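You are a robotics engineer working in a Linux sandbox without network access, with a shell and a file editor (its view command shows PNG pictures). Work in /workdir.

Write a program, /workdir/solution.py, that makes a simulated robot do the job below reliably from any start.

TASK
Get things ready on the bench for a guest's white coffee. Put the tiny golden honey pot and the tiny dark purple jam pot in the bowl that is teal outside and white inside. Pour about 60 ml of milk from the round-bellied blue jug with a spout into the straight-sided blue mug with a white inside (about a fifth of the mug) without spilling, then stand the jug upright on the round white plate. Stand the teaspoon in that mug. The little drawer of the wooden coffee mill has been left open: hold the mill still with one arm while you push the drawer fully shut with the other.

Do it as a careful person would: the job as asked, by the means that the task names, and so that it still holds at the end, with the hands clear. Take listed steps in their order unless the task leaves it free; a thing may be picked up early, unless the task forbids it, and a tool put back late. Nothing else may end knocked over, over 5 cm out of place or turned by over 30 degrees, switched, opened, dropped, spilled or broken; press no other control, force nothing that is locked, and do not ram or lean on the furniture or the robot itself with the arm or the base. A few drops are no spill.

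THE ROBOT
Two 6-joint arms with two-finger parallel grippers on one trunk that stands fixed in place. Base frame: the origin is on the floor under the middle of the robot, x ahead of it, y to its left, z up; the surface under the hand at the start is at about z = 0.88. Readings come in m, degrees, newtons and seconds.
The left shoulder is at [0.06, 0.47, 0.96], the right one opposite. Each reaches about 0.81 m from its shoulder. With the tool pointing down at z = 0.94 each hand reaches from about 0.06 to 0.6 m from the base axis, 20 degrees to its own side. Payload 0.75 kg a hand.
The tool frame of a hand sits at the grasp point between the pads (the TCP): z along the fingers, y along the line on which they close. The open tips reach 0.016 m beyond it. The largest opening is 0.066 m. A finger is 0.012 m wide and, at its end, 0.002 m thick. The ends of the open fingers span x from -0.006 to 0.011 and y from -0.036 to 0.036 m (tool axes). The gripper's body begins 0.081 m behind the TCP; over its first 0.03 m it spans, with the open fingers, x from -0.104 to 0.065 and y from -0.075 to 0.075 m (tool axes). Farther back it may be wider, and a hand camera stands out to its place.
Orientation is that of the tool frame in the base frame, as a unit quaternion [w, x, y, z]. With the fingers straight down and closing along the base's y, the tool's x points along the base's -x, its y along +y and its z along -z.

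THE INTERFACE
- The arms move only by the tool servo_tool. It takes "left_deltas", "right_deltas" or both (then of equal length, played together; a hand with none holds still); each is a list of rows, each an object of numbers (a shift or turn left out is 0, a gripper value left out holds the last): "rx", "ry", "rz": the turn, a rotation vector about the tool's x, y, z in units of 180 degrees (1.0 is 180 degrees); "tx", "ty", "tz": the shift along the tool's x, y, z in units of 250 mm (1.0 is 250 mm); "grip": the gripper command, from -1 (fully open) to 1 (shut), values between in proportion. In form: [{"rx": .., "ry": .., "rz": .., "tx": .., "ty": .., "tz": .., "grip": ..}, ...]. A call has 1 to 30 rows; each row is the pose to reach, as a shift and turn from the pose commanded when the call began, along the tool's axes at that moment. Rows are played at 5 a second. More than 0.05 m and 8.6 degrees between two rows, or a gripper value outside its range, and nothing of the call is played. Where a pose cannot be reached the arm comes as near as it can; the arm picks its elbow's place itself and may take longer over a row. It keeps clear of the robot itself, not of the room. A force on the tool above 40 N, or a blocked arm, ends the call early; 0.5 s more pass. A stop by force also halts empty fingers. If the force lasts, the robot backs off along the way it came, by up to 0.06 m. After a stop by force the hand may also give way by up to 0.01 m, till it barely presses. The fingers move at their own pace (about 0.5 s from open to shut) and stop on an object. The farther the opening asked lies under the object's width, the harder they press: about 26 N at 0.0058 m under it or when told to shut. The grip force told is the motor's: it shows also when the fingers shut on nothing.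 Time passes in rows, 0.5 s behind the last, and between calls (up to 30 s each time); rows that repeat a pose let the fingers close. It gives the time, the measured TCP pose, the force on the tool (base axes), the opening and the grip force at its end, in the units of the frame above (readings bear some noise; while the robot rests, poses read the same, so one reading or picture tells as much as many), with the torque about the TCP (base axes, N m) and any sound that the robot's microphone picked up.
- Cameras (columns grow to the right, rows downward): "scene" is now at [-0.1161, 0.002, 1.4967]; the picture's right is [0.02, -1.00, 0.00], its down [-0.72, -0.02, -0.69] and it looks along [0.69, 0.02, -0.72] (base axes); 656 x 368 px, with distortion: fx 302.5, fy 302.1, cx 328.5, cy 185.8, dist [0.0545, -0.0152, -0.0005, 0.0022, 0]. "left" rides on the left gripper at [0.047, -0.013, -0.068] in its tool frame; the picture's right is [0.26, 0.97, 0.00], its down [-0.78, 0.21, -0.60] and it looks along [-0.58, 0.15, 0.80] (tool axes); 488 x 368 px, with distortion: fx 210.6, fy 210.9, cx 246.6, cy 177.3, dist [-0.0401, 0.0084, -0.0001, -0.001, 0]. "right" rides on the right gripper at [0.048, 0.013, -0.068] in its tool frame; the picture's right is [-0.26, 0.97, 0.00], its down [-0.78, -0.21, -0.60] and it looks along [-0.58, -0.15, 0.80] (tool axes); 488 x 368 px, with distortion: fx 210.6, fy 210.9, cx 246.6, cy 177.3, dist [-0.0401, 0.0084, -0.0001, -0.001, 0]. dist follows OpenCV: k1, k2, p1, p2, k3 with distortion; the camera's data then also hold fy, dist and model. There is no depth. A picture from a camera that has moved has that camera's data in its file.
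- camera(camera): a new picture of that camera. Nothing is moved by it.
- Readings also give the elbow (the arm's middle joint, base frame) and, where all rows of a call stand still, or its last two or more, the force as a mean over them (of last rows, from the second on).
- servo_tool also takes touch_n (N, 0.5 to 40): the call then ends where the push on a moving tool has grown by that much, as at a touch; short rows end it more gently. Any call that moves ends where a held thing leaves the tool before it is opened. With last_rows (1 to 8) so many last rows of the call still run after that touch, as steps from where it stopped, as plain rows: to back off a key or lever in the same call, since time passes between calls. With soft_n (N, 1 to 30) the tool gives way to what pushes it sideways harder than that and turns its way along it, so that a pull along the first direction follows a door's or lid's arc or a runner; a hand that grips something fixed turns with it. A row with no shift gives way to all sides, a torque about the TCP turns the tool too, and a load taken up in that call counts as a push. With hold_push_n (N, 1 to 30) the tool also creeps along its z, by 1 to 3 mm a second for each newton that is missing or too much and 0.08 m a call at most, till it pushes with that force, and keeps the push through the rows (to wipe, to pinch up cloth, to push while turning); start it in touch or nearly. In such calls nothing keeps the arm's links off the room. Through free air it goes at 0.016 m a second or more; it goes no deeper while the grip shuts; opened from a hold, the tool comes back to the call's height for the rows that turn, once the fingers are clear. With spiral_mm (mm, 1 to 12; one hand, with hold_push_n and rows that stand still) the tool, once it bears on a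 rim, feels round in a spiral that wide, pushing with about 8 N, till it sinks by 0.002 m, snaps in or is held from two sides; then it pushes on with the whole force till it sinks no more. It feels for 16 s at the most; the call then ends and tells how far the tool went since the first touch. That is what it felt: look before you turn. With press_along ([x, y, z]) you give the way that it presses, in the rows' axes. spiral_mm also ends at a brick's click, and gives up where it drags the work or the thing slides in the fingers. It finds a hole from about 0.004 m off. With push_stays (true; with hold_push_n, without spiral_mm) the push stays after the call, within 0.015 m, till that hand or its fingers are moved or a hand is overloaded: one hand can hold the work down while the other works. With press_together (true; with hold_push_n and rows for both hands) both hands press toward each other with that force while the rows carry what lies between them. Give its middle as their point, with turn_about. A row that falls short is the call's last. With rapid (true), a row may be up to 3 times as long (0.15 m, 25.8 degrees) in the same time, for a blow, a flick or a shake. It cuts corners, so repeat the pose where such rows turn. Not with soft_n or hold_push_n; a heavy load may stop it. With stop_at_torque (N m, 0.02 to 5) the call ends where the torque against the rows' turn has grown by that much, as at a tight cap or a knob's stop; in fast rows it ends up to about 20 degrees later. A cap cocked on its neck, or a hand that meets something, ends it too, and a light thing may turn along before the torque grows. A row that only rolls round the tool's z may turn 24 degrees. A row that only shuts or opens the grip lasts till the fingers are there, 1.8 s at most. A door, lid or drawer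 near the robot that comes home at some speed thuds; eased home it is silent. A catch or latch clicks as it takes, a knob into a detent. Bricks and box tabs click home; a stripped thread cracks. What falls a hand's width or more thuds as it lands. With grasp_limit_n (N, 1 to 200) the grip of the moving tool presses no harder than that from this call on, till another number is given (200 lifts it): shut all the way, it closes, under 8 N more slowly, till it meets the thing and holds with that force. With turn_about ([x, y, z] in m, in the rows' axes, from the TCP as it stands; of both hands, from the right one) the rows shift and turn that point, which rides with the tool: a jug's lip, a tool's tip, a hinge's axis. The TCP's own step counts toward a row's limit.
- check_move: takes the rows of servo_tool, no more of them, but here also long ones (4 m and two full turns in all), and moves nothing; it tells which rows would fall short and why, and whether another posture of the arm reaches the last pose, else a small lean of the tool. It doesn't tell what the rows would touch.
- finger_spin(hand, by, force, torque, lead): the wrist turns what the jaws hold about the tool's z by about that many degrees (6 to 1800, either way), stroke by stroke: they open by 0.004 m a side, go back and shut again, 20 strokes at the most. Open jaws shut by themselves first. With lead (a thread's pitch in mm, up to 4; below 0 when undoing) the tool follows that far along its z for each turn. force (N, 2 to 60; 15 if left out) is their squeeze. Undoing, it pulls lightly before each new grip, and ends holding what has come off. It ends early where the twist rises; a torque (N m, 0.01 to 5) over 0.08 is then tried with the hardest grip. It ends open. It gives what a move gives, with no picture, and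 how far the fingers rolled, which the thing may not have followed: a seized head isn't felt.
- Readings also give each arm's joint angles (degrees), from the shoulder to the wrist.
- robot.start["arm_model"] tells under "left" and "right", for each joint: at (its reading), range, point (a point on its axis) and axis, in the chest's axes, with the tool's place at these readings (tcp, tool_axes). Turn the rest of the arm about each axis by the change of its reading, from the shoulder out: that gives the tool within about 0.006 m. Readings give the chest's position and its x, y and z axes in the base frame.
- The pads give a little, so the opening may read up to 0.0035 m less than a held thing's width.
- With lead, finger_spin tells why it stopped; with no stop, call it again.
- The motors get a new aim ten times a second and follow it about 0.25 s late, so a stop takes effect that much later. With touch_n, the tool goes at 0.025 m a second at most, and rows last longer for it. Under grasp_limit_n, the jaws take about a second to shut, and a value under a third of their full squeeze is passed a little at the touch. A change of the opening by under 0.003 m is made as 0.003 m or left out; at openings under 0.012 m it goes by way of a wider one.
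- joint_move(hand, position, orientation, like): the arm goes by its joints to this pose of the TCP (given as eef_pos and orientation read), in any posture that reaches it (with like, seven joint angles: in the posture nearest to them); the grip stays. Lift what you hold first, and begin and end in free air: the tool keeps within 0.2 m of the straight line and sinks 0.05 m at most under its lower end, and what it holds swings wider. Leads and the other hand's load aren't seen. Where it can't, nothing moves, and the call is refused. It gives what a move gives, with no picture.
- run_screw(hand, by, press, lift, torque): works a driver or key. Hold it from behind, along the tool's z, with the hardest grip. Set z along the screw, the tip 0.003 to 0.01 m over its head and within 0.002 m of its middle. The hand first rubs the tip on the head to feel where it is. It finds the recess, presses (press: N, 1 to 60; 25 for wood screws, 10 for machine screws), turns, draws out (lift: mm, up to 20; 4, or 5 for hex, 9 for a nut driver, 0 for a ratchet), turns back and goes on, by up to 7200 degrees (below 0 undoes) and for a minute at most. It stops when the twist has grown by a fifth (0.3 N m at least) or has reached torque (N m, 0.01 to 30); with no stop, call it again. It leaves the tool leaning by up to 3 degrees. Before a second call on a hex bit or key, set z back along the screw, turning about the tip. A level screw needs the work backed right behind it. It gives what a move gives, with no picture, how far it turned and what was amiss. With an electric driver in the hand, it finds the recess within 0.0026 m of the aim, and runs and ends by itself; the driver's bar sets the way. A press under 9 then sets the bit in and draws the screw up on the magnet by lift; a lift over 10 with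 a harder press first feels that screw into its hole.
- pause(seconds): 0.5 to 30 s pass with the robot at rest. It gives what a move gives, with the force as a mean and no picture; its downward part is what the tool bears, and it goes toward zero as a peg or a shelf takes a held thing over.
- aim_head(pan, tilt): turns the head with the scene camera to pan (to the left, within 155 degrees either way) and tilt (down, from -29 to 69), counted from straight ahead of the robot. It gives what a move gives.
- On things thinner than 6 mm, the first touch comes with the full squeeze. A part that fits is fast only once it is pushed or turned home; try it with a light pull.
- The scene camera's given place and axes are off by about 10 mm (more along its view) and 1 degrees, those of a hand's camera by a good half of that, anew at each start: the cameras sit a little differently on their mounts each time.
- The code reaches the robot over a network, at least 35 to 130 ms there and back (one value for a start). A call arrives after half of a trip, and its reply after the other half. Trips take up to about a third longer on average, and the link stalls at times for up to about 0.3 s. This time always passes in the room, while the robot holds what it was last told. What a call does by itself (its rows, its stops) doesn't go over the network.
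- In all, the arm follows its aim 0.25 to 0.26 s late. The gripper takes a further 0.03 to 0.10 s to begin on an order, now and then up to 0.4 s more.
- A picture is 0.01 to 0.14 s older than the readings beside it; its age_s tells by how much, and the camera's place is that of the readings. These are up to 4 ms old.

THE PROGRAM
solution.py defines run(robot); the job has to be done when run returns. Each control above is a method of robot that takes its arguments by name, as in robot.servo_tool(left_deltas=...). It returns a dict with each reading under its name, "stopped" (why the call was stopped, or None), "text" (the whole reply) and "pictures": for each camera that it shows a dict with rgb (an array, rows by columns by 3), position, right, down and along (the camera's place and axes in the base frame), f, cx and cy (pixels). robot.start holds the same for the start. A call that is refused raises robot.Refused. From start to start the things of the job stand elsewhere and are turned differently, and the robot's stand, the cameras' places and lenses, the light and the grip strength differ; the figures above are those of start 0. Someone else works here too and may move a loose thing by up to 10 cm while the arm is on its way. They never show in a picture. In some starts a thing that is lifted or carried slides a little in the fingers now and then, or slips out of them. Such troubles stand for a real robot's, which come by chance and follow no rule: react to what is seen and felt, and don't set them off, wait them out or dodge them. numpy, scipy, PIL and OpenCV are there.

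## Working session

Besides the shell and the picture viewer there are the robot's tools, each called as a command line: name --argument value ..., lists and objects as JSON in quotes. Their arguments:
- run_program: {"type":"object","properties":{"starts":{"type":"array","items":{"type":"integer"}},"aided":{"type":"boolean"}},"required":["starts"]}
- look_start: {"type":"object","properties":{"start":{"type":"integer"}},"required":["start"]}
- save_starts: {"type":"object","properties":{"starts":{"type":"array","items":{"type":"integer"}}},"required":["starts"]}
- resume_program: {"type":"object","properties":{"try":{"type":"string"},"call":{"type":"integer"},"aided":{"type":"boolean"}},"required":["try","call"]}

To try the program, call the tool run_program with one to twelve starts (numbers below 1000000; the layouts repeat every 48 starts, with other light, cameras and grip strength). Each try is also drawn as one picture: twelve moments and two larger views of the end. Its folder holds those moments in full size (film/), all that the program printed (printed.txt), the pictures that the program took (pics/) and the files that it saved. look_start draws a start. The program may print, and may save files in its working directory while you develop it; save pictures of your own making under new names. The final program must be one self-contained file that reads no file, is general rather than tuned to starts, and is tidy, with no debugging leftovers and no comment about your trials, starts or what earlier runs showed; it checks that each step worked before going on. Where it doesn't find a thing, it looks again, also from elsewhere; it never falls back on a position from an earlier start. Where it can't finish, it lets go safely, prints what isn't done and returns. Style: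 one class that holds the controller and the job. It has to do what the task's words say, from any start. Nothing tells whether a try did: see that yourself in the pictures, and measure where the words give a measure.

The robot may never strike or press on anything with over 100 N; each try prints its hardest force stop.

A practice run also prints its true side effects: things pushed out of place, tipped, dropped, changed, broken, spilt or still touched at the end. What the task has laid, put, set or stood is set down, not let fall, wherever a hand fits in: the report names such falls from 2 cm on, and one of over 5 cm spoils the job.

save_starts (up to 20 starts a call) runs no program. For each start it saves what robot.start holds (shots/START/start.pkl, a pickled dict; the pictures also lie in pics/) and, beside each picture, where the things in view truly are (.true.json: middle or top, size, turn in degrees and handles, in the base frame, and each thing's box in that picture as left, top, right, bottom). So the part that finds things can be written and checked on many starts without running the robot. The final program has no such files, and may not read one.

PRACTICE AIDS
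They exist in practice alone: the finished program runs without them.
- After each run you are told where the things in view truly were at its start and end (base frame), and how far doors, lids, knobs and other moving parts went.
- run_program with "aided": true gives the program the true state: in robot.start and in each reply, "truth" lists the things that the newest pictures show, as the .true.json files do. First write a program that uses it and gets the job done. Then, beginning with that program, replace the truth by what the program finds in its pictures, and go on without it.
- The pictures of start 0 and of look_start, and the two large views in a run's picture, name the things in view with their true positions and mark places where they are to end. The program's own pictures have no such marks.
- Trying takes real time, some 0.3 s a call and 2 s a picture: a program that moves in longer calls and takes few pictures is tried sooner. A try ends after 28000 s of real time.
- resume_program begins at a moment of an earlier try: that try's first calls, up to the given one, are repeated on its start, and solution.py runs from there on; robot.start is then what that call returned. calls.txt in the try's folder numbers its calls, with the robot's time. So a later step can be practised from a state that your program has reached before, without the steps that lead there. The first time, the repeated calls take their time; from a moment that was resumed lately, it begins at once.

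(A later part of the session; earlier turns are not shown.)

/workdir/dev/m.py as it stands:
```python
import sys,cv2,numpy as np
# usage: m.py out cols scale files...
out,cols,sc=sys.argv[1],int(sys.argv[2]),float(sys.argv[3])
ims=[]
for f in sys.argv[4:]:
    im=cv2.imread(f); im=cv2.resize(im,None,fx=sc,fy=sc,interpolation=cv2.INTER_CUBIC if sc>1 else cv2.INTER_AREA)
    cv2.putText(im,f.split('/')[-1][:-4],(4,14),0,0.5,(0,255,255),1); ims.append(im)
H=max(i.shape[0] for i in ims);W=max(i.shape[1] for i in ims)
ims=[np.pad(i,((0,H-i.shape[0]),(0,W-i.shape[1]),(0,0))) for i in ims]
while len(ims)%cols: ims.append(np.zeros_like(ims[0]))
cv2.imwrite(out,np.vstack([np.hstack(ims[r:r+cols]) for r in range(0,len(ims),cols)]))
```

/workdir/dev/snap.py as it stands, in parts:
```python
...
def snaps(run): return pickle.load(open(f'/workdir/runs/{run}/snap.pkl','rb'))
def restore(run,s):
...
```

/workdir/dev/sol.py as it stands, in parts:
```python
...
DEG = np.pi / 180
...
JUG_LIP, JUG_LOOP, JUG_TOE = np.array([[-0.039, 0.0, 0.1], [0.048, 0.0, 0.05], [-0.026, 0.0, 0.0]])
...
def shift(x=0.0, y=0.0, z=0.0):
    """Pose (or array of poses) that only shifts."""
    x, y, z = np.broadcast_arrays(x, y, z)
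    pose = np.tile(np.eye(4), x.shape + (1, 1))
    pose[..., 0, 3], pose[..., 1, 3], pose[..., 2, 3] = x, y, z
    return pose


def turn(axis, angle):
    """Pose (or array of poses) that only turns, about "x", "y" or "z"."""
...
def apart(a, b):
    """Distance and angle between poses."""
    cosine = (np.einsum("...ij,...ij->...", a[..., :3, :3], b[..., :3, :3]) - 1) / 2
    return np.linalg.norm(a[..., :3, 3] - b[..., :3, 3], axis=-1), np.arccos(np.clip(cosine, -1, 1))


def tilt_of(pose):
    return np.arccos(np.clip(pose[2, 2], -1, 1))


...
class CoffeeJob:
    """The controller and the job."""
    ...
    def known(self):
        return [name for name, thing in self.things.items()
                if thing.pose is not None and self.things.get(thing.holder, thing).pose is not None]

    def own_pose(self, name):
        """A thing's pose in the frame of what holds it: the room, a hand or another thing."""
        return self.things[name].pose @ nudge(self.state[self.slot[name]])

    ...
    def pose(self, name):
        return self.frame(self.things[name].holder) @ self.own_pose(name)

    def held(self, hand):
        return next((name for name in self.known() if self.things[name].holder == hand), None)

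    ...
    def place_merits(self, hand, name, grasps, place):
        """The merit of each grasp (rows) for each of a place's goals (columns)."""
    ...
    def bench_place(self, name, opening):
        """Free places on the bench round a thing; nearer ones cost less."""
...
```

View /workdir/runs/052_start250/film.png

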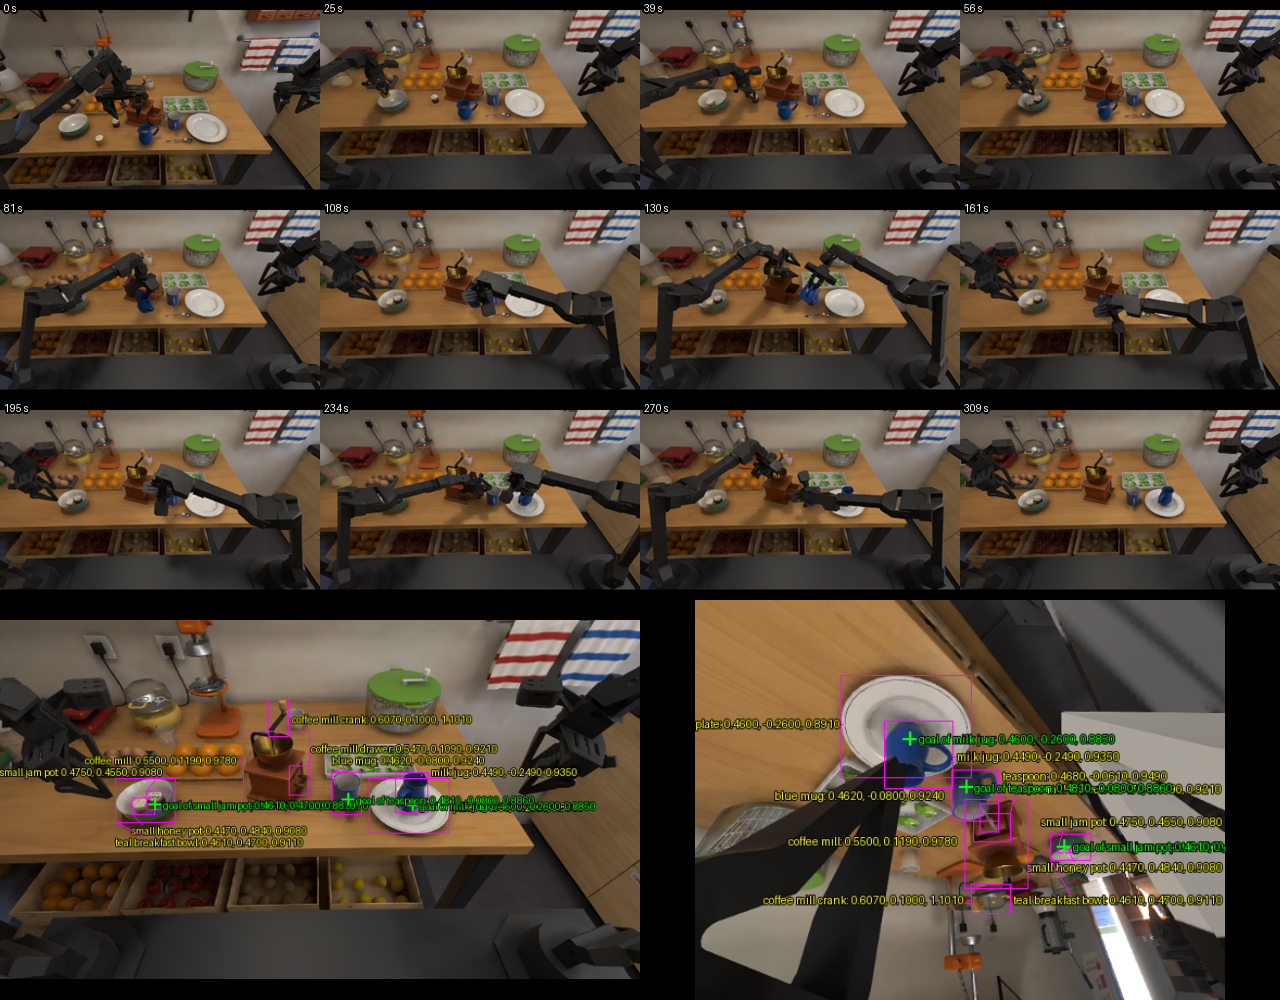

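```bash
cd /workdir/dev; export OMP_NUM_THREADS=1; cat > t_creep.py <<'E'
from snap import *
for run in sys.argv[1:]:
    S=snaps(run); out=[]; own0=None
    for s,s2 in zip(S,S[1:]):
        if s['names'] is None and s['camera']=='right' and s['things']['jug'][1]=='right' and s['now']['right_width']<0.02:
            J=CoffeeJob(Record(start=s['now']))
            def own(s):
                J.state=s['state']; J.things['jug'].pose=s['things']['jug'][0]; return J.own_pose('jug')
            if s2['things']['jug'][1]!='right': continue
            if own0 is None: own0=own(s)
            o=own(s2); d=apart(np.linalg.inv(own0),np.linalg.inv(o)); rv=Rotation.from_matrix(o[:3,:3]@own0[:3,:3].T).as_rotvec()/DEG
            out.append(f"{d[0]*1e3:.0f}/{rv[1]:.0f},{rv[0]:.0f},{rv[2]:.0f}")
            g=s['now']['right_gripper_force']
        elif s['things']['jug'][1]!='right': own0=None
    print(run,g,' | '.join(out),flush=True)
E
python3 t_creep.py $(cd ../runs; ls -d 052_* 051_* | grep -v 247); python3 m.py /tmp/a.png 3 0.6 ../runs/052_start250/ov_0{39,41,43,45,46,48}_right.jpg
```

```text
051_start238 33.1 1/-0,-0,1 | 1/-0,-0,1 | 1/-0,0,1 | 2/-1,0,1 | 2/-0,1,1 | 2/-1,0,1 | 2/-0,1,1 | 3/-1,0,1 | 2/-0,1,1 | 3/-1,1,1 | 2/-0,1,1 | 2/0,2,2
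051_start239 32.6 2/-1,-0,1 | 2/-0,-1,1 | 2/-0,-1,1 | 2/-1,-1,0 | 1/-0,-1,0 | 2/-1,-1,0 | 2/-0,-1,0 | 2/-1,-1,1 | 2/-0,-1,1 | 2/-0,-1,1 | 2/-0,-1,0 | 2/-0,-1,1
051_start240 32.5 0/0,-0,0 | 10/-23,-0,0 | 7/-29,0,-0 | 5/-30,0,-0 | 2/-1,-1,1 | 2/-1,-1,1 | 2/-1,-1,1 | 2/-0,-2,2 | 2/-1,-2,2 | 2/-1,-1,1 | 3/-1,-2,1 | 2/-0,-2,1 | 2/-1,-2,1 | 2/-1,-1,1 | 4/-5,-3,1 | 4/-5,-3,1
051_start241 26.3 2/-1,-0,1 | 2/-0,-0,1 | 2/-0,-0,1 | 2/-1,-0,1 | 2/-0,-0,1 | 1/-1,-0,1 | 2/-0,-1,1 | 1/-1,-1,1 | 2/-0,-1,1 | 1/-1,-1,1 | 2/-0,-1,1 | 1/-0,-1,1 | 1/-0,-1,1 | 2/-0,-1,1
051_start242 32.7 1/-0,-1,1 | 1/-0,-1,0 | 1/-0,-1,0 | 1/-1,-0,0 | 1/-1,-0,0 | 1/-1,-0,0 | 1/-1,-0,1 | 2/-1,-0,0 | 1/-1,0,1 | 1/-1,0,0 | 1/-1,1,1 | 2/-1,0,0 | 1/-1,1,1 | 2/-1,1,1
051_start243 27.5 1/-0,1,1 | 2/-0,0,1 | 0/-1,1,1 | 1/-1,1,1 | 1/-1,1,1 | 1/-1,1,1 | 1/-1,1,0 | 1/-1,1,1 | 1/-1,1,0 | 0/-1,1,1 | 0/-1,1,1 | 1/-1,2,1 | 1/-1,2,1 | 2/0,2,1
051_start244 25.7 2/-1,0,0 | 2/-3,0,1 | 2/-4,1,0 | 1/-4,1,-0 | 0/-4,1,-0 | 1/-4,1,-0 | 0/-4,1,-0 | 2/-4,1,-0 | 3/-7,2,0 | 3/-8,2,-0 | 3/-8,2,-0 | 2/-8,1,-1
051_start245 33.4 1/-0,-1,-0 | 1/-1,-1,-0 | 1/-0,-1,-1 | 2/-0,-0,-0 | 2/0,-0,0 | 2/-1,-0,-0 | 2/0,-0,0 | 3/-1,-0,-0 | 2/0,0,0 | 2/-1,-0,-0 | 2/-0,-0,-0 | 2/-0,-0,-0 | 19/15,-4,-2 | 2/-2,-1,-3 | 2/-0,-0,-0 | 2/-0,-0,-0 | 2/0,-0,-0 | 17/25,-2,4 | 2/-1,-0,-0
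051_start246 32.9 2/-0,-1,1 | 2/-1,-1,1 | 3/-2,-0,1 | 3/-1,-1,0 | 3/-2,-0,1 | 3/-2,-1,1 | 3/-2,-0,1 | 3/-2,-0,1 | 3/-2,0,1 | 3/-2,0,1 | 4/-3,1,2 | 5/-2,2,1 | 4/-2,4,1 | 5/-3,4,1 | 4/-2,4,1 | 5/-3,4,1
051_start248 33.0 2/-1,-0,1 | 1/-0,-0,1 | 1/-1,-0,1 | 1/-1,-0,1 | 1/-1,0,0 | 1/-1,-0,0 | 1/-1,0,-0 | 1/-1,-0,0 | 1/-1,0,-0 | 1/-1,-0,0 | 0/-1,0,-0 | 2/-3,0,1
051_start249 33.0 2/-0,-0,0 | 1/-0,-0,1 | 1/1,0,1 | 2/-0,-0,1 | 1/-0,-0,1 | 2/-0,-0,1 | 1/0,0,1 | 2/-0,-0,1 | 2/1,0,1 | 2/1,1,1
052_start250 21.1 1/-0,0,-0 | 1/-3,1,1 | 3/-6,-0,-0 | 1/-8,-2,-0 | 1/-7,-3,0 | 3/-9,-4,0 | 3/-9,-4,0 | 3/-9,-4,0 | 1/-1,-0,-0 | 1/-1,-0,-0
052_start251 32.8 3/-1,-1,-0 | 4/-1,-1,-1 | 4/-1,-0,-0 | 6/2,-1,2 | 6/3,-2,2 | 5/3,-2,1 | 6/4,-3,2 | 6/4,-3,1 | 6/4,-3,2 | 5/5,-4,2
052_start252 33.1 2/-0,-0,1 | 2/-0,-0,1 | 1/0,0,1 | 1/1,-0,1 | 4/3,1,1 | 3/3,1,1 | 1/1,1,1 | 2/0,0,1 | 2/2,1,1 | 2/0,1,1 | 2/2,2,1 | 4/3,2,2
052_start253 30.6 3/-0,-1,0 | 2/0,-1,1 | 1/0,-1,1 | 4/-2,0,-0 | 3/-2,-0,-0 | 1/-1,-1,0 | 2/-1,-1,1 | 2/-1,-1,0 | 2/-0,-1,1 | 2/-1,-1,0 | 2/-1,-1,1 | 2/-1,-0,1
052_start254 33.1 1/-0,0,0 | 1/-1,0,0 | 2/-1,0,0 | 2/-5,1,-0 | 2/-5,1,-1 | 3/-5,1,-1 | 2/-5,1,-1 | 2/-5,1,-1 | 2/-5,1,-1 | 3/-5,1,-1 | 2/-5,1,-1 | 2/-5,1,-0
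052_start255 29.2 1/-1,0,1 | 1/-1,-0,1 | 1/-1,0,1 | 1/-1,0,1 | 1/-1,1,1 | 1/-1,1,1 | 1/-1,1,1 | 1/-1,1,1 | 1/-1,1,1 | 1/-1,1,1 | 1/-1,1,1 | 1/-1,1,1 | 1/-1,1,1 | 2/-0,2,2
052_start256 23.3 1/-0,0,0 | 0/-0,-0,0 | 2/-0,-0,0 | 2/-0,-0,0 | 2/-0,-0,0 | 2/-0,-0,0 | 1/-0,-0,0 | 2/-0,-0,0 | 1/-0,-0,0 | 1/-1,-0,0 | 2/-1,-0,0 | 2/-0,-0,0 | 1/-0,-0,0 | 1/-1,-0,1
052_start257 22.2 1/-0,0,1 | 1/-0,-0,1 | 1/-0,-0,1 | 1/0,-1,1 | 1/0,-1,1 | 1/-0,-0,1 | 1/-0,-1,1 | 1/-1,-1,1 | 2/-0,-1,2 | 1/-0,-1,1 | 0/-0,-1,1 | 1/-0,-1,1 | 1/0,-2,1 | 2/1,-2,2
052_start258 30.2 1/-1,-0,0 | 1/-3,0,0 | 2/-4,0,-0 | 2/-4,1,0 | 3/-4,1,-0 | 2/-4,0,-1 | 3/-3,1,0 | 2/-4,1,-0 | 3/-4,1,0 | 3/-4,1,-0 | 3/-3,1,0 | 3/-3,1,-0
052_start259 29.1 2/-1,-0,1 | 2/-1,-1,1 | 2/-1,-1,1 | 3/-1,-1,1 | 3/-1,-1,1 | 3/-1,-1,1 | 2/-1,-1,1 | 2/-1,-1,1 | 2/-1,-1,1 | 3/-1,-1,1 | 2/-1,-1,1 | 3/-1,-1,1 | 3/-1,-1,1 | 2/-0,-1,1
052_start260 33.3 1/-1,-1,0 | 2/-2,-1,1 | 3/-2,-1,1 | 3/-2,-1,1 | 2/-2,-1,1 | 2/-3,-1,1 | 2/-3,-1,1 | 3/-3,-1,1 | 3/-2,-1,1 | 3/-3,-1,1 | 3/-2,-1,1 | 3/-3,-1,1 | 3/-3,-1,1 | 2/-2,-1,0
052_start261 31.7 1/-1,0,1 | 2/-1,0,1 | 3/-1,0,1 | 3/-1,1,-0 | 3/-1,1,0 | 3/-1,0,0 | 3/-1,1,0 | 3/-1,1,0 | 3/-1,1,0 | 3/-1,1,0 | 3/-1,1,0 | 3/-1,1,0
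```

View /tmp/a.png

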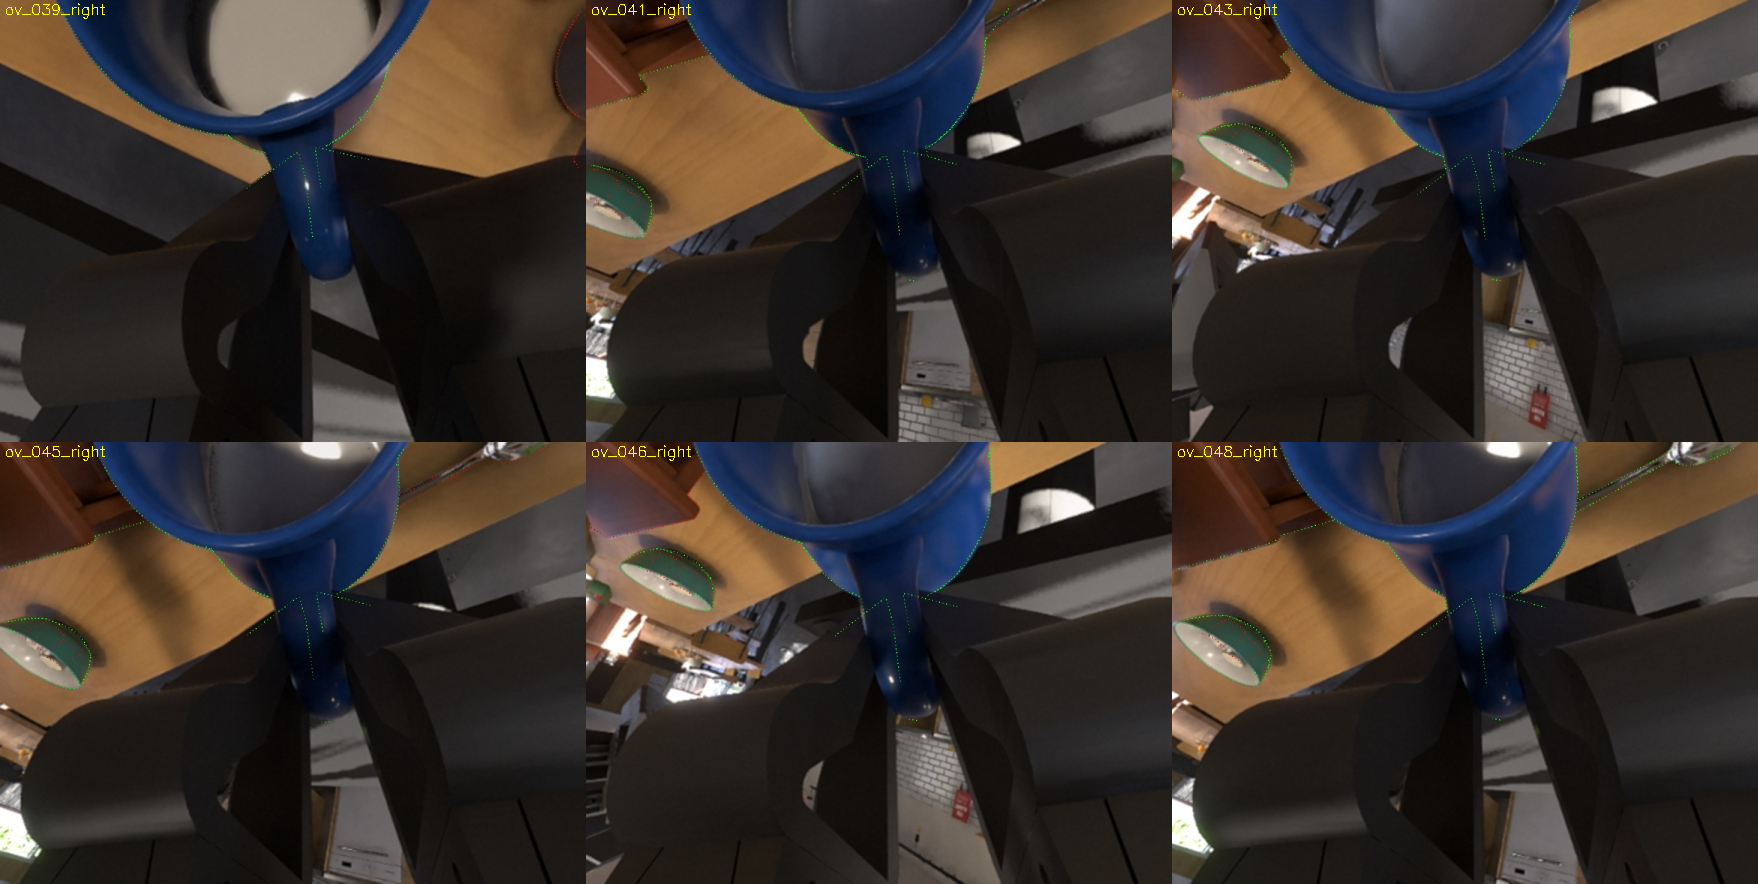

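```bash
cd /workdir/dev; export OMP_NUM_THREADS=1; cat src/d_motion.py; cat mkres.py
```

```text
    # ------------------------------------------------------------------ clearance

    def arm_balls(self, hand, q, width, load=None):
        """Centres and radii of balls that cover an arm; those of its load and its fingers come first."""
        base = self.base(hand)
        elbow, tool = self.links(base, q + self.state[self.slot[hand + " joints"]])
        carried, own = (self.things[load[0]].balls, load[1]) if load else (np.zeros((0, 4)), np.eye(4))
        finger = FINGER_BALLS + (0, width / 2, 0, 0)
        balls = np.r_[finger, finger * (1, -1, 1, 1), HAND_BALLS]
        along = np.arange(6)[:, None] / 6
        upper = base[:3, 3] + (elbow[..., None, :3, 3] - base[:3, 3]) * along[2:]
        centres = [moved(tool @ own, carried[:, :3]), moved(tool, balls[:, :3]), moved(elbow, along * (0, 0, FOREARM)), upper]
        return np.concatenate(centres, -2), np.r_[carried[:, 3], balls[:, 3], LINK_RADII]

    def distance(self, points, names, clutter=True):
        """Distance from points to the named things and to the clutter on the bench."""
        result = np.full(points.shape[:-1], 1.0, np.float32)
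        points = points.astype(np.float32)
        if clutter and self.clutter is not None:
            cells = np.clip(np.int32((points[..., :2] - self.clutter.origin) / self.clutter.cell + 0.5),
                            0, np.array(self.clutter.gap.shape) - 1)
            gap = self.clutter.gap[cells[..., 0], cells[..., 1]]
            result = np.hypot(gap, np.maximum(points[..., 2] - BENCH - self.clutter.height, 0))
        for name in names:
            pose = self.pose(name).astype(np.float32)
            local = (points - pose[:3, 3]) @ pose[:3, :3]
            close = np.abs(local).max(-1) < (0.32 if name == "mill" else 0.19)
            x, y, z = local[close].T
            for cx, cy, hx, hy, rounding, low, high, wall in self.things[name].solids.astype(np.float32):
                side = np.hypot(np.maximum(np.abs(x - cx) - hx, 0), np.maximum(np.abs(y - cy) - hy, 0)) - rounding
                side = np.maximum(side, -side - wall) if wall else side
                rise = np.maximum(low - z, z - high)
                gap = np.hypot(np.maximum(side, 0), np.maximum(rise, 0)) + np.minimum(np.maximum(side, rise), 0)
                result[close] = np.minimum(result[close], gap)
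        return result

    def map_clutter(self, view):
        """Mark the parts of the bench on which something other than the things of the job lies."""
        cell, origin = 0.005, np.array([0.1, -0.8])
        xs, ys = origin[0] + cell * np.arange(150), origin[1] + cell * np.arange(320)
        places = np.c_[grid(xs, ys).T, np.full(len(xs) * len(ys), BENCH + 0.02)]
        pixels = self.project(view, places).reshape(len(xs), len(ys), 2)
        explained = cv2.dilate(np.uint8(self.ranges(view, self.known()) < 9), np.ones((9, 9))) > 0
        odd = self.sample(np.float32((view.maps["bench"] < 0.3) & ~explained & ~self.screen(view)), pixels) > 0.5
        self.bench_front = min([self.bench_front] + [self.pose(name)[0, 3] for name in self.known()
                                                     if self.things[name].holder is None])
        odd[xs < self.bench_front] = False
        odd = cv2.morphologyEx(np.uint8(odd), cv2.MORPH_OPEN, np.ones((4, 4)))
        self.clutter = Record(origin=origin, cell=cell, height=0.055,
                              gap=cv2.distanceTransform(1 - odd, cv2.DIST_L2, 5) * cell - 0.002)
        self.debug("clutter")

    def clearance(self, hand, poses, opening, load=None, near=(), later=()):
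        """The smallest gap round an arm at each tool pose; a joint near its stop counts as a small gap.

        load is a held thing's name with its pose in the tool frame. The fingers and the load may
        touch what is named in near, which may include "bench". later holds tool poses at
        which the other arm is going to be, if not where it is.
        """
        q = self.solve(hand, poses)
        reached = ~np.isnan(q[..., 0])
        result, q = np.full(reached.shape, -1.0), q[reached]
        if not len(q):
            return result
        load = load and (load[0], np.broadcast_to(load[1], poses.shape)[reached])
        centres, radii = self.arm_balls(hand, q, opening, load)
        count = len(radii) - len(HAND_BALLS) - len(LINK_RADII)
        names = [name for name in self.known()
                 if self.things[name].holder not in HANDS and (load is None or name != load[0])]
        gaps = np.c_[self.distance(centres[:, :count], [name for name in names if name not in near]),
                     self.distance(centres[:, count:], names)]
        above = centres[..., 2] - BENCH
        above[:, :count] += "bench" in near
        gaps = np.minimum(gaps, above) - radii
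        other = HANDS[hand == "left"]
        for posture in self.solve(other, later) if len(later) else [self.joints(other)]:
            for centre, radius in zip(*self.arm_balls(other, posture, self.width(other), self.load(other))):
                if np.linalg.norm(centres[:, -12] - centre, axis=-1).min() < 0.45:
                    gaps = np.minimum(gaps, np.linalg.norm(centres - centre, axis=-1) - radii - radius - 0.015)
        stops = np.minimum(q - JOINT_LOW, JOINT_HIGH - q) * (0.1, 0.1, 0.06, 0.1, 0.14, 0.1)
        result[reached] = np.minimum(gaps.min(-1), stops.min(-1))
        return result

    def load(self, hand):
        name = self.held(hand)
        return name and (name, self.own_pose(name))

    # ------------------------------------------------------------------ moving

    @staticmethod
    def line(start, goal, step=0.01):
        """Tool poses along the straight way, without its start."""
        length, angle = apart(start, goal)
        count = int(max(length, 0.16 * angle) / step) + 1
        shares = np.arange(1, count + 1)[:, None] / count
        poses = shift(*(start[:3, 3] + shares * (goal - start)[:3, 3]).T)
        swing = Rotation.from_matrix(goal[:3, :3] @ start[:3, :3].T).as_rotvec()
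        poses[:, :3, :3] = Rotation.from_rotvec(shares * swing).as_matrix() @ start[:3, :3]
        return poses

    def route(self, hand, goal, upright=False):
        """A free way of the tool to a pose; with upright the tool turns about the vertical only.

        A load is kept over the bench where that can be done.
        """
        start, load = self.tool(hand, np.clip(self.joints(hand), JOINT_LOW + DEG, JOINT_HIGH - DEG)), self.load(hand)
        opening = max(self.width(hand), self.opening[hand])
        ends = np.array([start, goal])
        end_gaps = self.clearance(hand, ends, opening, load)

        def passable(poses, margin):
            away = np.linalg.norm(poses[:, None, :3, 3] - ends[:, :3, 3], axis=-1)
            needed = np.minimum((end_gaps - 0.003 + 0.2 * away).min(1), margin)
            return self.clearance(hand, poses, opening, load) > np.maximum(needed, -0.03)

        def leg(first, last):
            """The straight way, or where the joints can't follow that, the way on which they turn evenly."""
            poses = self.line(first, last)
            q = self.solve(hand, np.r_[first[None], poses])
            if np.abs(np.diff(q, axis=0)).max() < 25 * DEG:
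                return poses
            if not upright and not np.isnan(q[[0, -1]]).any():
                return self.tool(hand, np.linspace(q[0], q[-1], int(np.abs(q[-1] - q[0]).max() / (2 * DEG)) + 2)[1:])

        nodes = np.array([start, goal, shift(z=0.06) @ start, shift(z=0.06) @ goal])
        for margin, count, scatter in ((0.025, 60, 1.0), (0.022, 300, 1.4), (0.018, 600, 1.8), (0.013, 800, 2.0),
                                       (0.008, 800, 2.5)):
            straight = self.line(start, goal, 0.003)
            picks = self.random.integers(len(straight), size=count)
            extra = straight[picks]
            swings = self.random.normal(size=(count, 3)) * scatter * ((0, 0, 0.5) if upright else (0.25, 0.25, 0.5))
            swings[:, 2] += 2 * np.pi * picks / len(straight) * self.random.choice((-1, 0, 0, 1), count) * (scatter > 1)
            extra[:, :3, :3] = Rotation.from_rotvec(swings).as_matrix() @ extra[:, :3, :3]
            extra[:, :3, 3] += self.random.normal(size=(count, 3)) * scatter * 0.05 + (0, 0, 0.04 * scatter)
            extra[:, :2, 3] += (SHOULDER[hand] - extra[:, :3, 3])[:, :2] * self.random.random((count, 1)) * 0.1 * scatter
            nodes = np.concatenate([nodes, extra[passable(extra, margin) & (extra[:, 0, 3] > 0.16)]])
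            lengths, angles = apart(nodes[:, None], nodes[None])
            q = self.solve(hand, nodes)
            strokes = np.nan_to_num(np.abs(q[:, None] - q).max(-1), nan=9.0)
            costs = np.maximum(lengths, 0.3 * angles) + 0.05 * strokes + 0.02
            if load:
                overhang = ramp((nodes @ load[1])[:, 0, 3] - self.bench_front, 0.06, -0.03)
                costs += 0.5 * costs * (overhang[:, None] + overhang)
            costs[(strokes > 150 * DEG) | (angles > 170 * DEG)] = np.inf if upright else 3.0
            cleared = {}
            for _ in range(200):
                totals, before = dijkstra(costs, indices=1, return_predecessors=True)
                if np.isinf(totals[0]):
                    break
                path, node = [], 0
                while node != 1:
                    edge = (node, before[node])
                    if edge not in cleared:
                        poses = leg(*nodes[list(edge)])
                        if poses is None or not passable(poses, margin).all():
                            costs[edge] = costs[edge[::-1]] = np.inf
                            break
                        cleared[edge] = poses
                    path.append(cleared[edge])
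                    node = edge[1]
                else:
                    return np.concatenate(path)
        raise RuntimeError(f"the {hand} arm has no free way")

    def lag(self, hand, q, rising):
        """How far from their command friction and weight leave the joints, by the way they last turned."""
        elbow, tool = self.links(np.eye(4), q)
        lever = np.hypot(*(tool @ shift(z=-0.12))[:2, 3]) + 0.6 * np.hypot(*elbow[:2, 3])
        usual = np.where(rising, (-0.22, 0.15, 0, -0.22, -0.22, -0.22), (0.22, 0.5 + 3.5 * lever, 0.8, 0.22, 0.22, 0.22))
        return usual * DEG + np.where(rising, *self.trim[hand])

    def place_joints(self, hand, q):
        """Go to joint angles by the robot's own joint move, which also sets the command anew."""
        pose = self.read_tool(hand, q)
        self.now = self.robot.joint_move(
            hand=hand, position=pose[:3, 3].tolist(),
            orientation=np.roll(Rotation.from_matrix(pose[:3, :3]).as_quat(), 1).tolist(),
            like=np.insert(q * SENSE[hand] / DEG, 2, 0).tolist())
        self.command[hand] = self.joints(hand) if self.now["stopped"] else q

    def play(self, hand, commands):
        """Send joint commands as rows of tool poses; after a stop the arm is left at ease where it is."""
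        for part in np.split(commands, range(30, len(commands), 30)):
            steps = np.linalg.inv(self.read_tool(hand, self.command[hand])) @ self.read_tool(hand, part)
            values = np.c_[steps[:, :3, 3] / 0.25, Rotation.from_matrix(steps[:, :3, :3]).as_rotvec() / np.pi,
                           np.full(len(part), 1 - 2 * self.opening[hand] / OPEN)]
            rows = [dict(zip(("tx", "ty", "tz", "rx", "ry", "rz", "grip"), row)) for row in values.tolist()]
            self.now = self.robot.servo_tool(**{hand + "_deltas": rows})
            self.command[hand], stopped = part[-1], self.now["stopped"]
            if stopped:
                q = self.joints(hand)
                self.place_joints(hand, q - (self.lag(hand, q, True) + self.lag(hand, q, False)) / 2)
                raise RuntimeError(f"the {hand} arm was {stopped.split(';')[0]}")

    def take_turns(self, start, wanted):
        """Joint angles along a way on which a stretched arm never lifts its shoulder while its elbow bends.

        With a heavy load, the friction of that move reads as a force that stops the arm.
        """
        steps, nod = [start], 0.15 * DEG
        for i, q in enumerate(wanted):
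            change = q - steps[-1]
            if steps[-1][2] > self.stretched or change[1] > 0 or change[2] < -nod:
                steps.append(q)
            elif np.abs(change).max() > 2 * DEG or i == len(wanted) - 1:
                for goal in np.linspace(steps[-1], q, int(change[2] / (3.5 * DEG)) + 2)[1:]:
                    lifted = goal - nod * np.eye(6)[1]
                    lifted[2] = min(steps[-1][2], goal[2]) - nod
                    steps += [lifted, lifted, goal, goal]
        return np.array(steps[1:])

    def lead(self, hand, wanted, pace):
        """Move through joint angles, leading each joint by its lag."""
        if self.held(hand) == "jug":
            wanted = self.take_turns(self.joints(hand), wanted)
        commands, rising, anchor = [self.command[hand]], self.rising[hand], self.joints(hand)
        for q in wanted:
            moving = np.abs(q - anchor) > 0.1 * DEG
            rising, anchor = np.where(moving, q > anchor, rising), np.where(moving, q, anchor)
            commands.append(q - self.lag(hand, q, rising))
        commands = np.array(commands)
        given, true = self.read_tool(hand, commands), self.tool(hand, np.r_[self.joints(hand)[None], wanted])
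        strokes = np.abs(np.diff(commands, axis=0)).max(1)
        efforts = [strokes / (13 * DEG), 1.5 * (strokes == 0)]
        for poses, share in ((given, 1.0), (true, pace)):
            lengths, angles = apart(poses[1:], poses[:-1])
            efforts += [lengths / (0.045 * share), angles / (7.8 * DEG * share)]
        efforts = np.r_[0, np.cumsum(np.max(efforts, 0) + 1e-6)]
        marks = np.linspace(0, efforts[-1], int(efforts[-1]) + 2)[1:]
        if len(marks) > 3:
            marks = np.r_[0.4 * marks[0], marks[:-1], 0.3 * marks[-2] + 0.7 * marks[-1], marks[-1]]
        self.rising[hand] = rising
        self.play(hand, np.array([np.interp(marks, efforts, joint) for joint in commands.T]).T)

    def follow(self, hand, path, pace=1.0, free=True):
        """Move along true tool poses. In free air the lag is learned, and a stop by friction is gone through slowly."""
        wanted = self.solve(hand, path)
        if np.isnan(wanted).any():
            raise RuntimeError(f"the {hand} arm does not reach")
        for stops in range(3):
            try:
                self.lead(hand, wanted, pace / (1 + stops))
                break
            except RuntimeError as trouble:
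                if stops == 2 or not free or "force" not in str(trouble) or self.joints(hand)[2] > 50 * DEG:
                    raise
                self.stretched = 52 * DEG
                wanted = wanted[np.abs(wanted - self.joints(hand)).max(1).argmin():]
        if free:
            rising, misses = self.rising[hand], np.clip(self.joints(hand) - wanted[-1], -1.5 * DEG, 1.5 * DEG)
            self.trim[hand] = np.clip(self.trim[hand] + [misses * rising, misses * ~rising], -3.5 * DEG, 3.5 * DEG)

    def settle(self, hand, goal, tolerance):
        """Take out what is left between the tool and its goal, unless the bench holds the fingertips up."""
        tolerance += 0.0015 * ramp(self.joints(hand)[2], 60 * DEG, 35 * DEG)
        for _ in range(3):
            tool = self.tool(hand)
            if self.now[hand + "_ft_force"][2] > 14 and (tool @ shift(*TIP))[2, 3] < BENCH + 0.008:
                goal = shift(z=max(tool[2, 3] - goal[2, 3], 0)) @ goal
            length, angle = apart(tool, goal)
            if max(length, 0.08 * angle) < tolerance:
                break
            self.follow(hand, goal[None])
        self.debug("settle", hand, ((self.tool(hand) - goal)[:3, 3] / MM).round(1), (self.trim[hand] / DEG).round(1).tolist())

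    def slide(self, hand, goal, pace, free=True):
        """Move straight toward a tool pose."""
        self.follow(hand, self.line(self.tool(hand), goal, 0.003), pace, free)

    def reach(self, hand, goal, tolerance=0.0015):
        self.slide(hand, goal, 0.4)
        self.settle(hand, goal, tolerance)

    def withdraw(self, hand):
        """Draw the fingers back along themselves, as far as the arm can."""
        path = self.tool(hand) @ shift(z=-np.arange(1, 15) * 0.005)
        path = path[np.cumsum(np.isnan(self.solve(hand, path)[:, 0])) == 0]
        if len(path):
            self.follow(hand, path, 0.4, free=False)

    def travel(self, hand, goal, tolerance=0.008):
        """Move to a tool pose by a free way.

        The jug tips no more than it does at the ends, and goes gently, in short stretches with its hold felt after each.
        """
        load = self.held(hand)
        path = self.route(hand, goal, upright=load == "jug")
        for stretch in np.array_split(path, len(path) // 7 + 1 if load == "jug" else 1):
            self.follow(hand, stretch, {None: 1.0, "jug": 0.5}.get(load, 0.75))
            if load:
                self.check_load(hand)
        self.settle(hand, goal, tolerance)

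    def grip(self, hand, opening):
        self.opening[hand] = opening
        self.play(hand, self.command[hand][None])

    @staticmethod
    def lookout(hand, closer=0.0):
        """Where a hand waits: out of the head's sight, with its camera on the middle of the bench."""
        side = 1 if hand == "left" else -1
        return shift(0.27, (0.36 - closer) * side, BENCH + 0.29) @ pointing((150 * closer - 62) * DEG * side, 18 * DEG)

    def park(self, hand, closer=0.0):
        """Go to the lookout; a hand with the jug goes near it and keeps the jug upright."""
        goal, load = self.lookout(hand, closer), self.load(hand)
        if load and load[0] == "jug":
            goals = self.tool_for("jug", shift(0.3, goal[1, 3], BENCH + 0.1) @ turn("z", np.arange(12) * 30 * DEG))
            goal = goals[self.merit(hand, goals, self.clearance(hand, goals, self.width(hand), load)).argmax()]
        if apart(self.tool(hand), goal)[0] > 0.05:
            self.travel(hand, goal, 0.05)
        if not load and self.opening[hand] < OPEN:
            self.grip(hand, OPEN)

# mkres.py run snap-index experiment.py : builds solution.py = sol + embedded snapshot + experiment
import sys,pickle,base64,subprocess,zlib
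S=pickle.load(open(f'/workdir/runs/{sys.argv[1]}/snap.pkl','rb')); k=int(sys.argv[2])
s=[x for x in S if x['i']==k][0]; s=dict(s); s['mount']={x['camera']:x['given'] for x in S if x['camera']!='scene'}
print('call',s['n'],'time',s['now']['time'])
pre='''
import base64,zlib
def restored(robot):
    s=pickle.loads(zlib.decompress(base64.b64decode(%r)))
    LOG[0]=open("log.txt","w"); J=CoffeeJob(Spy(robot)); J.now=s["now"]; J.state=s["state"]; J.covariance=np.float64(s["covariance"]); J.bench_colour=s["bench"]; J.gain=s.get("gain",dict(scene=1,left=1,right=1)); J.mount=s["mount"]; J.uncalibrated=set()
    for n,(p,h) in s["things"].items(): J.things[n].pose,J.things[n].holder=p,h; J.things[n].taken_from=None
    for h in HANDS:
        q=J.joints(h); J.opening[h]=0 if J.held(h) else J.width(h); J.holds[h]=Record(least=.001,width=J.width(h),grasp=J.held(h) and np.linalg.inv(J.own_pose(J.held(h))),slid=False)
    J.bench_front=min(J.pose(n)[0,3] for n in J.known())
    return J
def recommand(J,h,rising):
    J.rising[h]=np.array(rising,bool); q=J.joints(h); J.place_joints(h,q-J.lag(h,q,J.rising[h]))
''' % base64.b64encode(zlib.compress(pickle.dumps(s)))
open('/tmp/x.py','w').write(pre+open(sys.argv[3]).read()); subprocess.run(['python3','/workdir/dev/build.py','/tmp/x.py'])
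```

```bash
cd /workdir/dev; export OMP_NUM_THREADS=1; cat > t_pd.py <<'E'
from snap import *
def rolls_of(J,first):
    own=J.own_pose('jug'); tilts=np.linspace(first,max(110*DEG-tilt_of(own),0),12)
    return shift(*JUG_TOE)@turn('y',-tilts)@shift(*-JUG_TOE)
for run in sys.argv[1:]:
    S=snaps(run); held=[k for k,s in enumerate(S) if s['things']['jug'][1]=='right' and s['camera']=='right' and s['names'] is None and s['now']['right_width']<.02]
    s=S[held[6]]; J,v,_=restore(run,s); J.things['jug'].taken_from=J.things['jug'].taken_from if 0 else None
    s0=S[held[0]]; J0,_,_=restore(run,s0); J.things['jug'].taken_from=J0.pose('jug')[:3,3]; J.now=dict(J.now); J.now['left_joint angles']=s0['now']['left_joint angles']
    J.bench_front=min(J.pose(n)[0,3] for n in J.known() if J.things[n].holder is None); J.bench_front=min(J.bench_front,J0.pose('jug')[0,3])
    own=J.own_pose('jug'); out=[]
    place=J.bench_place('jug',.03); stands=place.goals; place.costs=0
    place.goals=stands@rolls_of(J,0)[-1]; last=J.place_merits('right','jug',np.linalg.inv(own)[None],place)[0]
    for first in (45,36,24,12,0):
        place.goals=stands@rolls_of(J,first*DEG)[0]; m=J.place_merits('right','jug',np.linalg.inv(own)[None],place)[0]
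        out.append((first,int((m>-.5).sum()),int(((m>-.5)&(last>-.5)).sum())))
    print(run,len(stands),out)
E
python3 t_pd.py 052_start25{0,1,2,3,4,8} 052_start260 051_start24{2,4}
```

```text
052_start250 565 [(45, 24, 0), (36, 0, 0), (24, 4, 4), (12, 73, 73), (0, 138, 138)]
052_start251 781 [(45, 258, 16), (36, 215, 29), (24, 170, 81), (12, 211, 194), (0, 276, 276)]
052_start252 75 [(45, 11, 0), (36, 3, 0), (24, 0, 0), (12, 16, 16), (0, 30, 30)]
052_start253 1102 [(45, 563, 133), (36, 642, 239), (24, 692, 395), (12, 589, 475), (0, 506, 506)]
052_start254 1383 [(45, 790, 265), (36, 916, 413), (24, 960, 607), (12, 842, 690), (0, 709, 709)]
052_start258 89 [(45, 0, 0), (36, 0, 0), (24, 0, 0), (12, 16, 16), (0, 32, 32)]
052_start260 82 [(45, 17, 0), (36, 8, 0), (24, 1, 1), (12, 34, 34), (0, 39, 39)]
051_start242 880 [(45, 262, 17), (36, 209, 35), (24, 191, 119), (12, 252, 239), (0, 319, 319)]
051_start244 982 [(45, 251, 8), (36, 166, 19), (24, 146, 107), (12, 251, 243), (0, 331, 331)]
```

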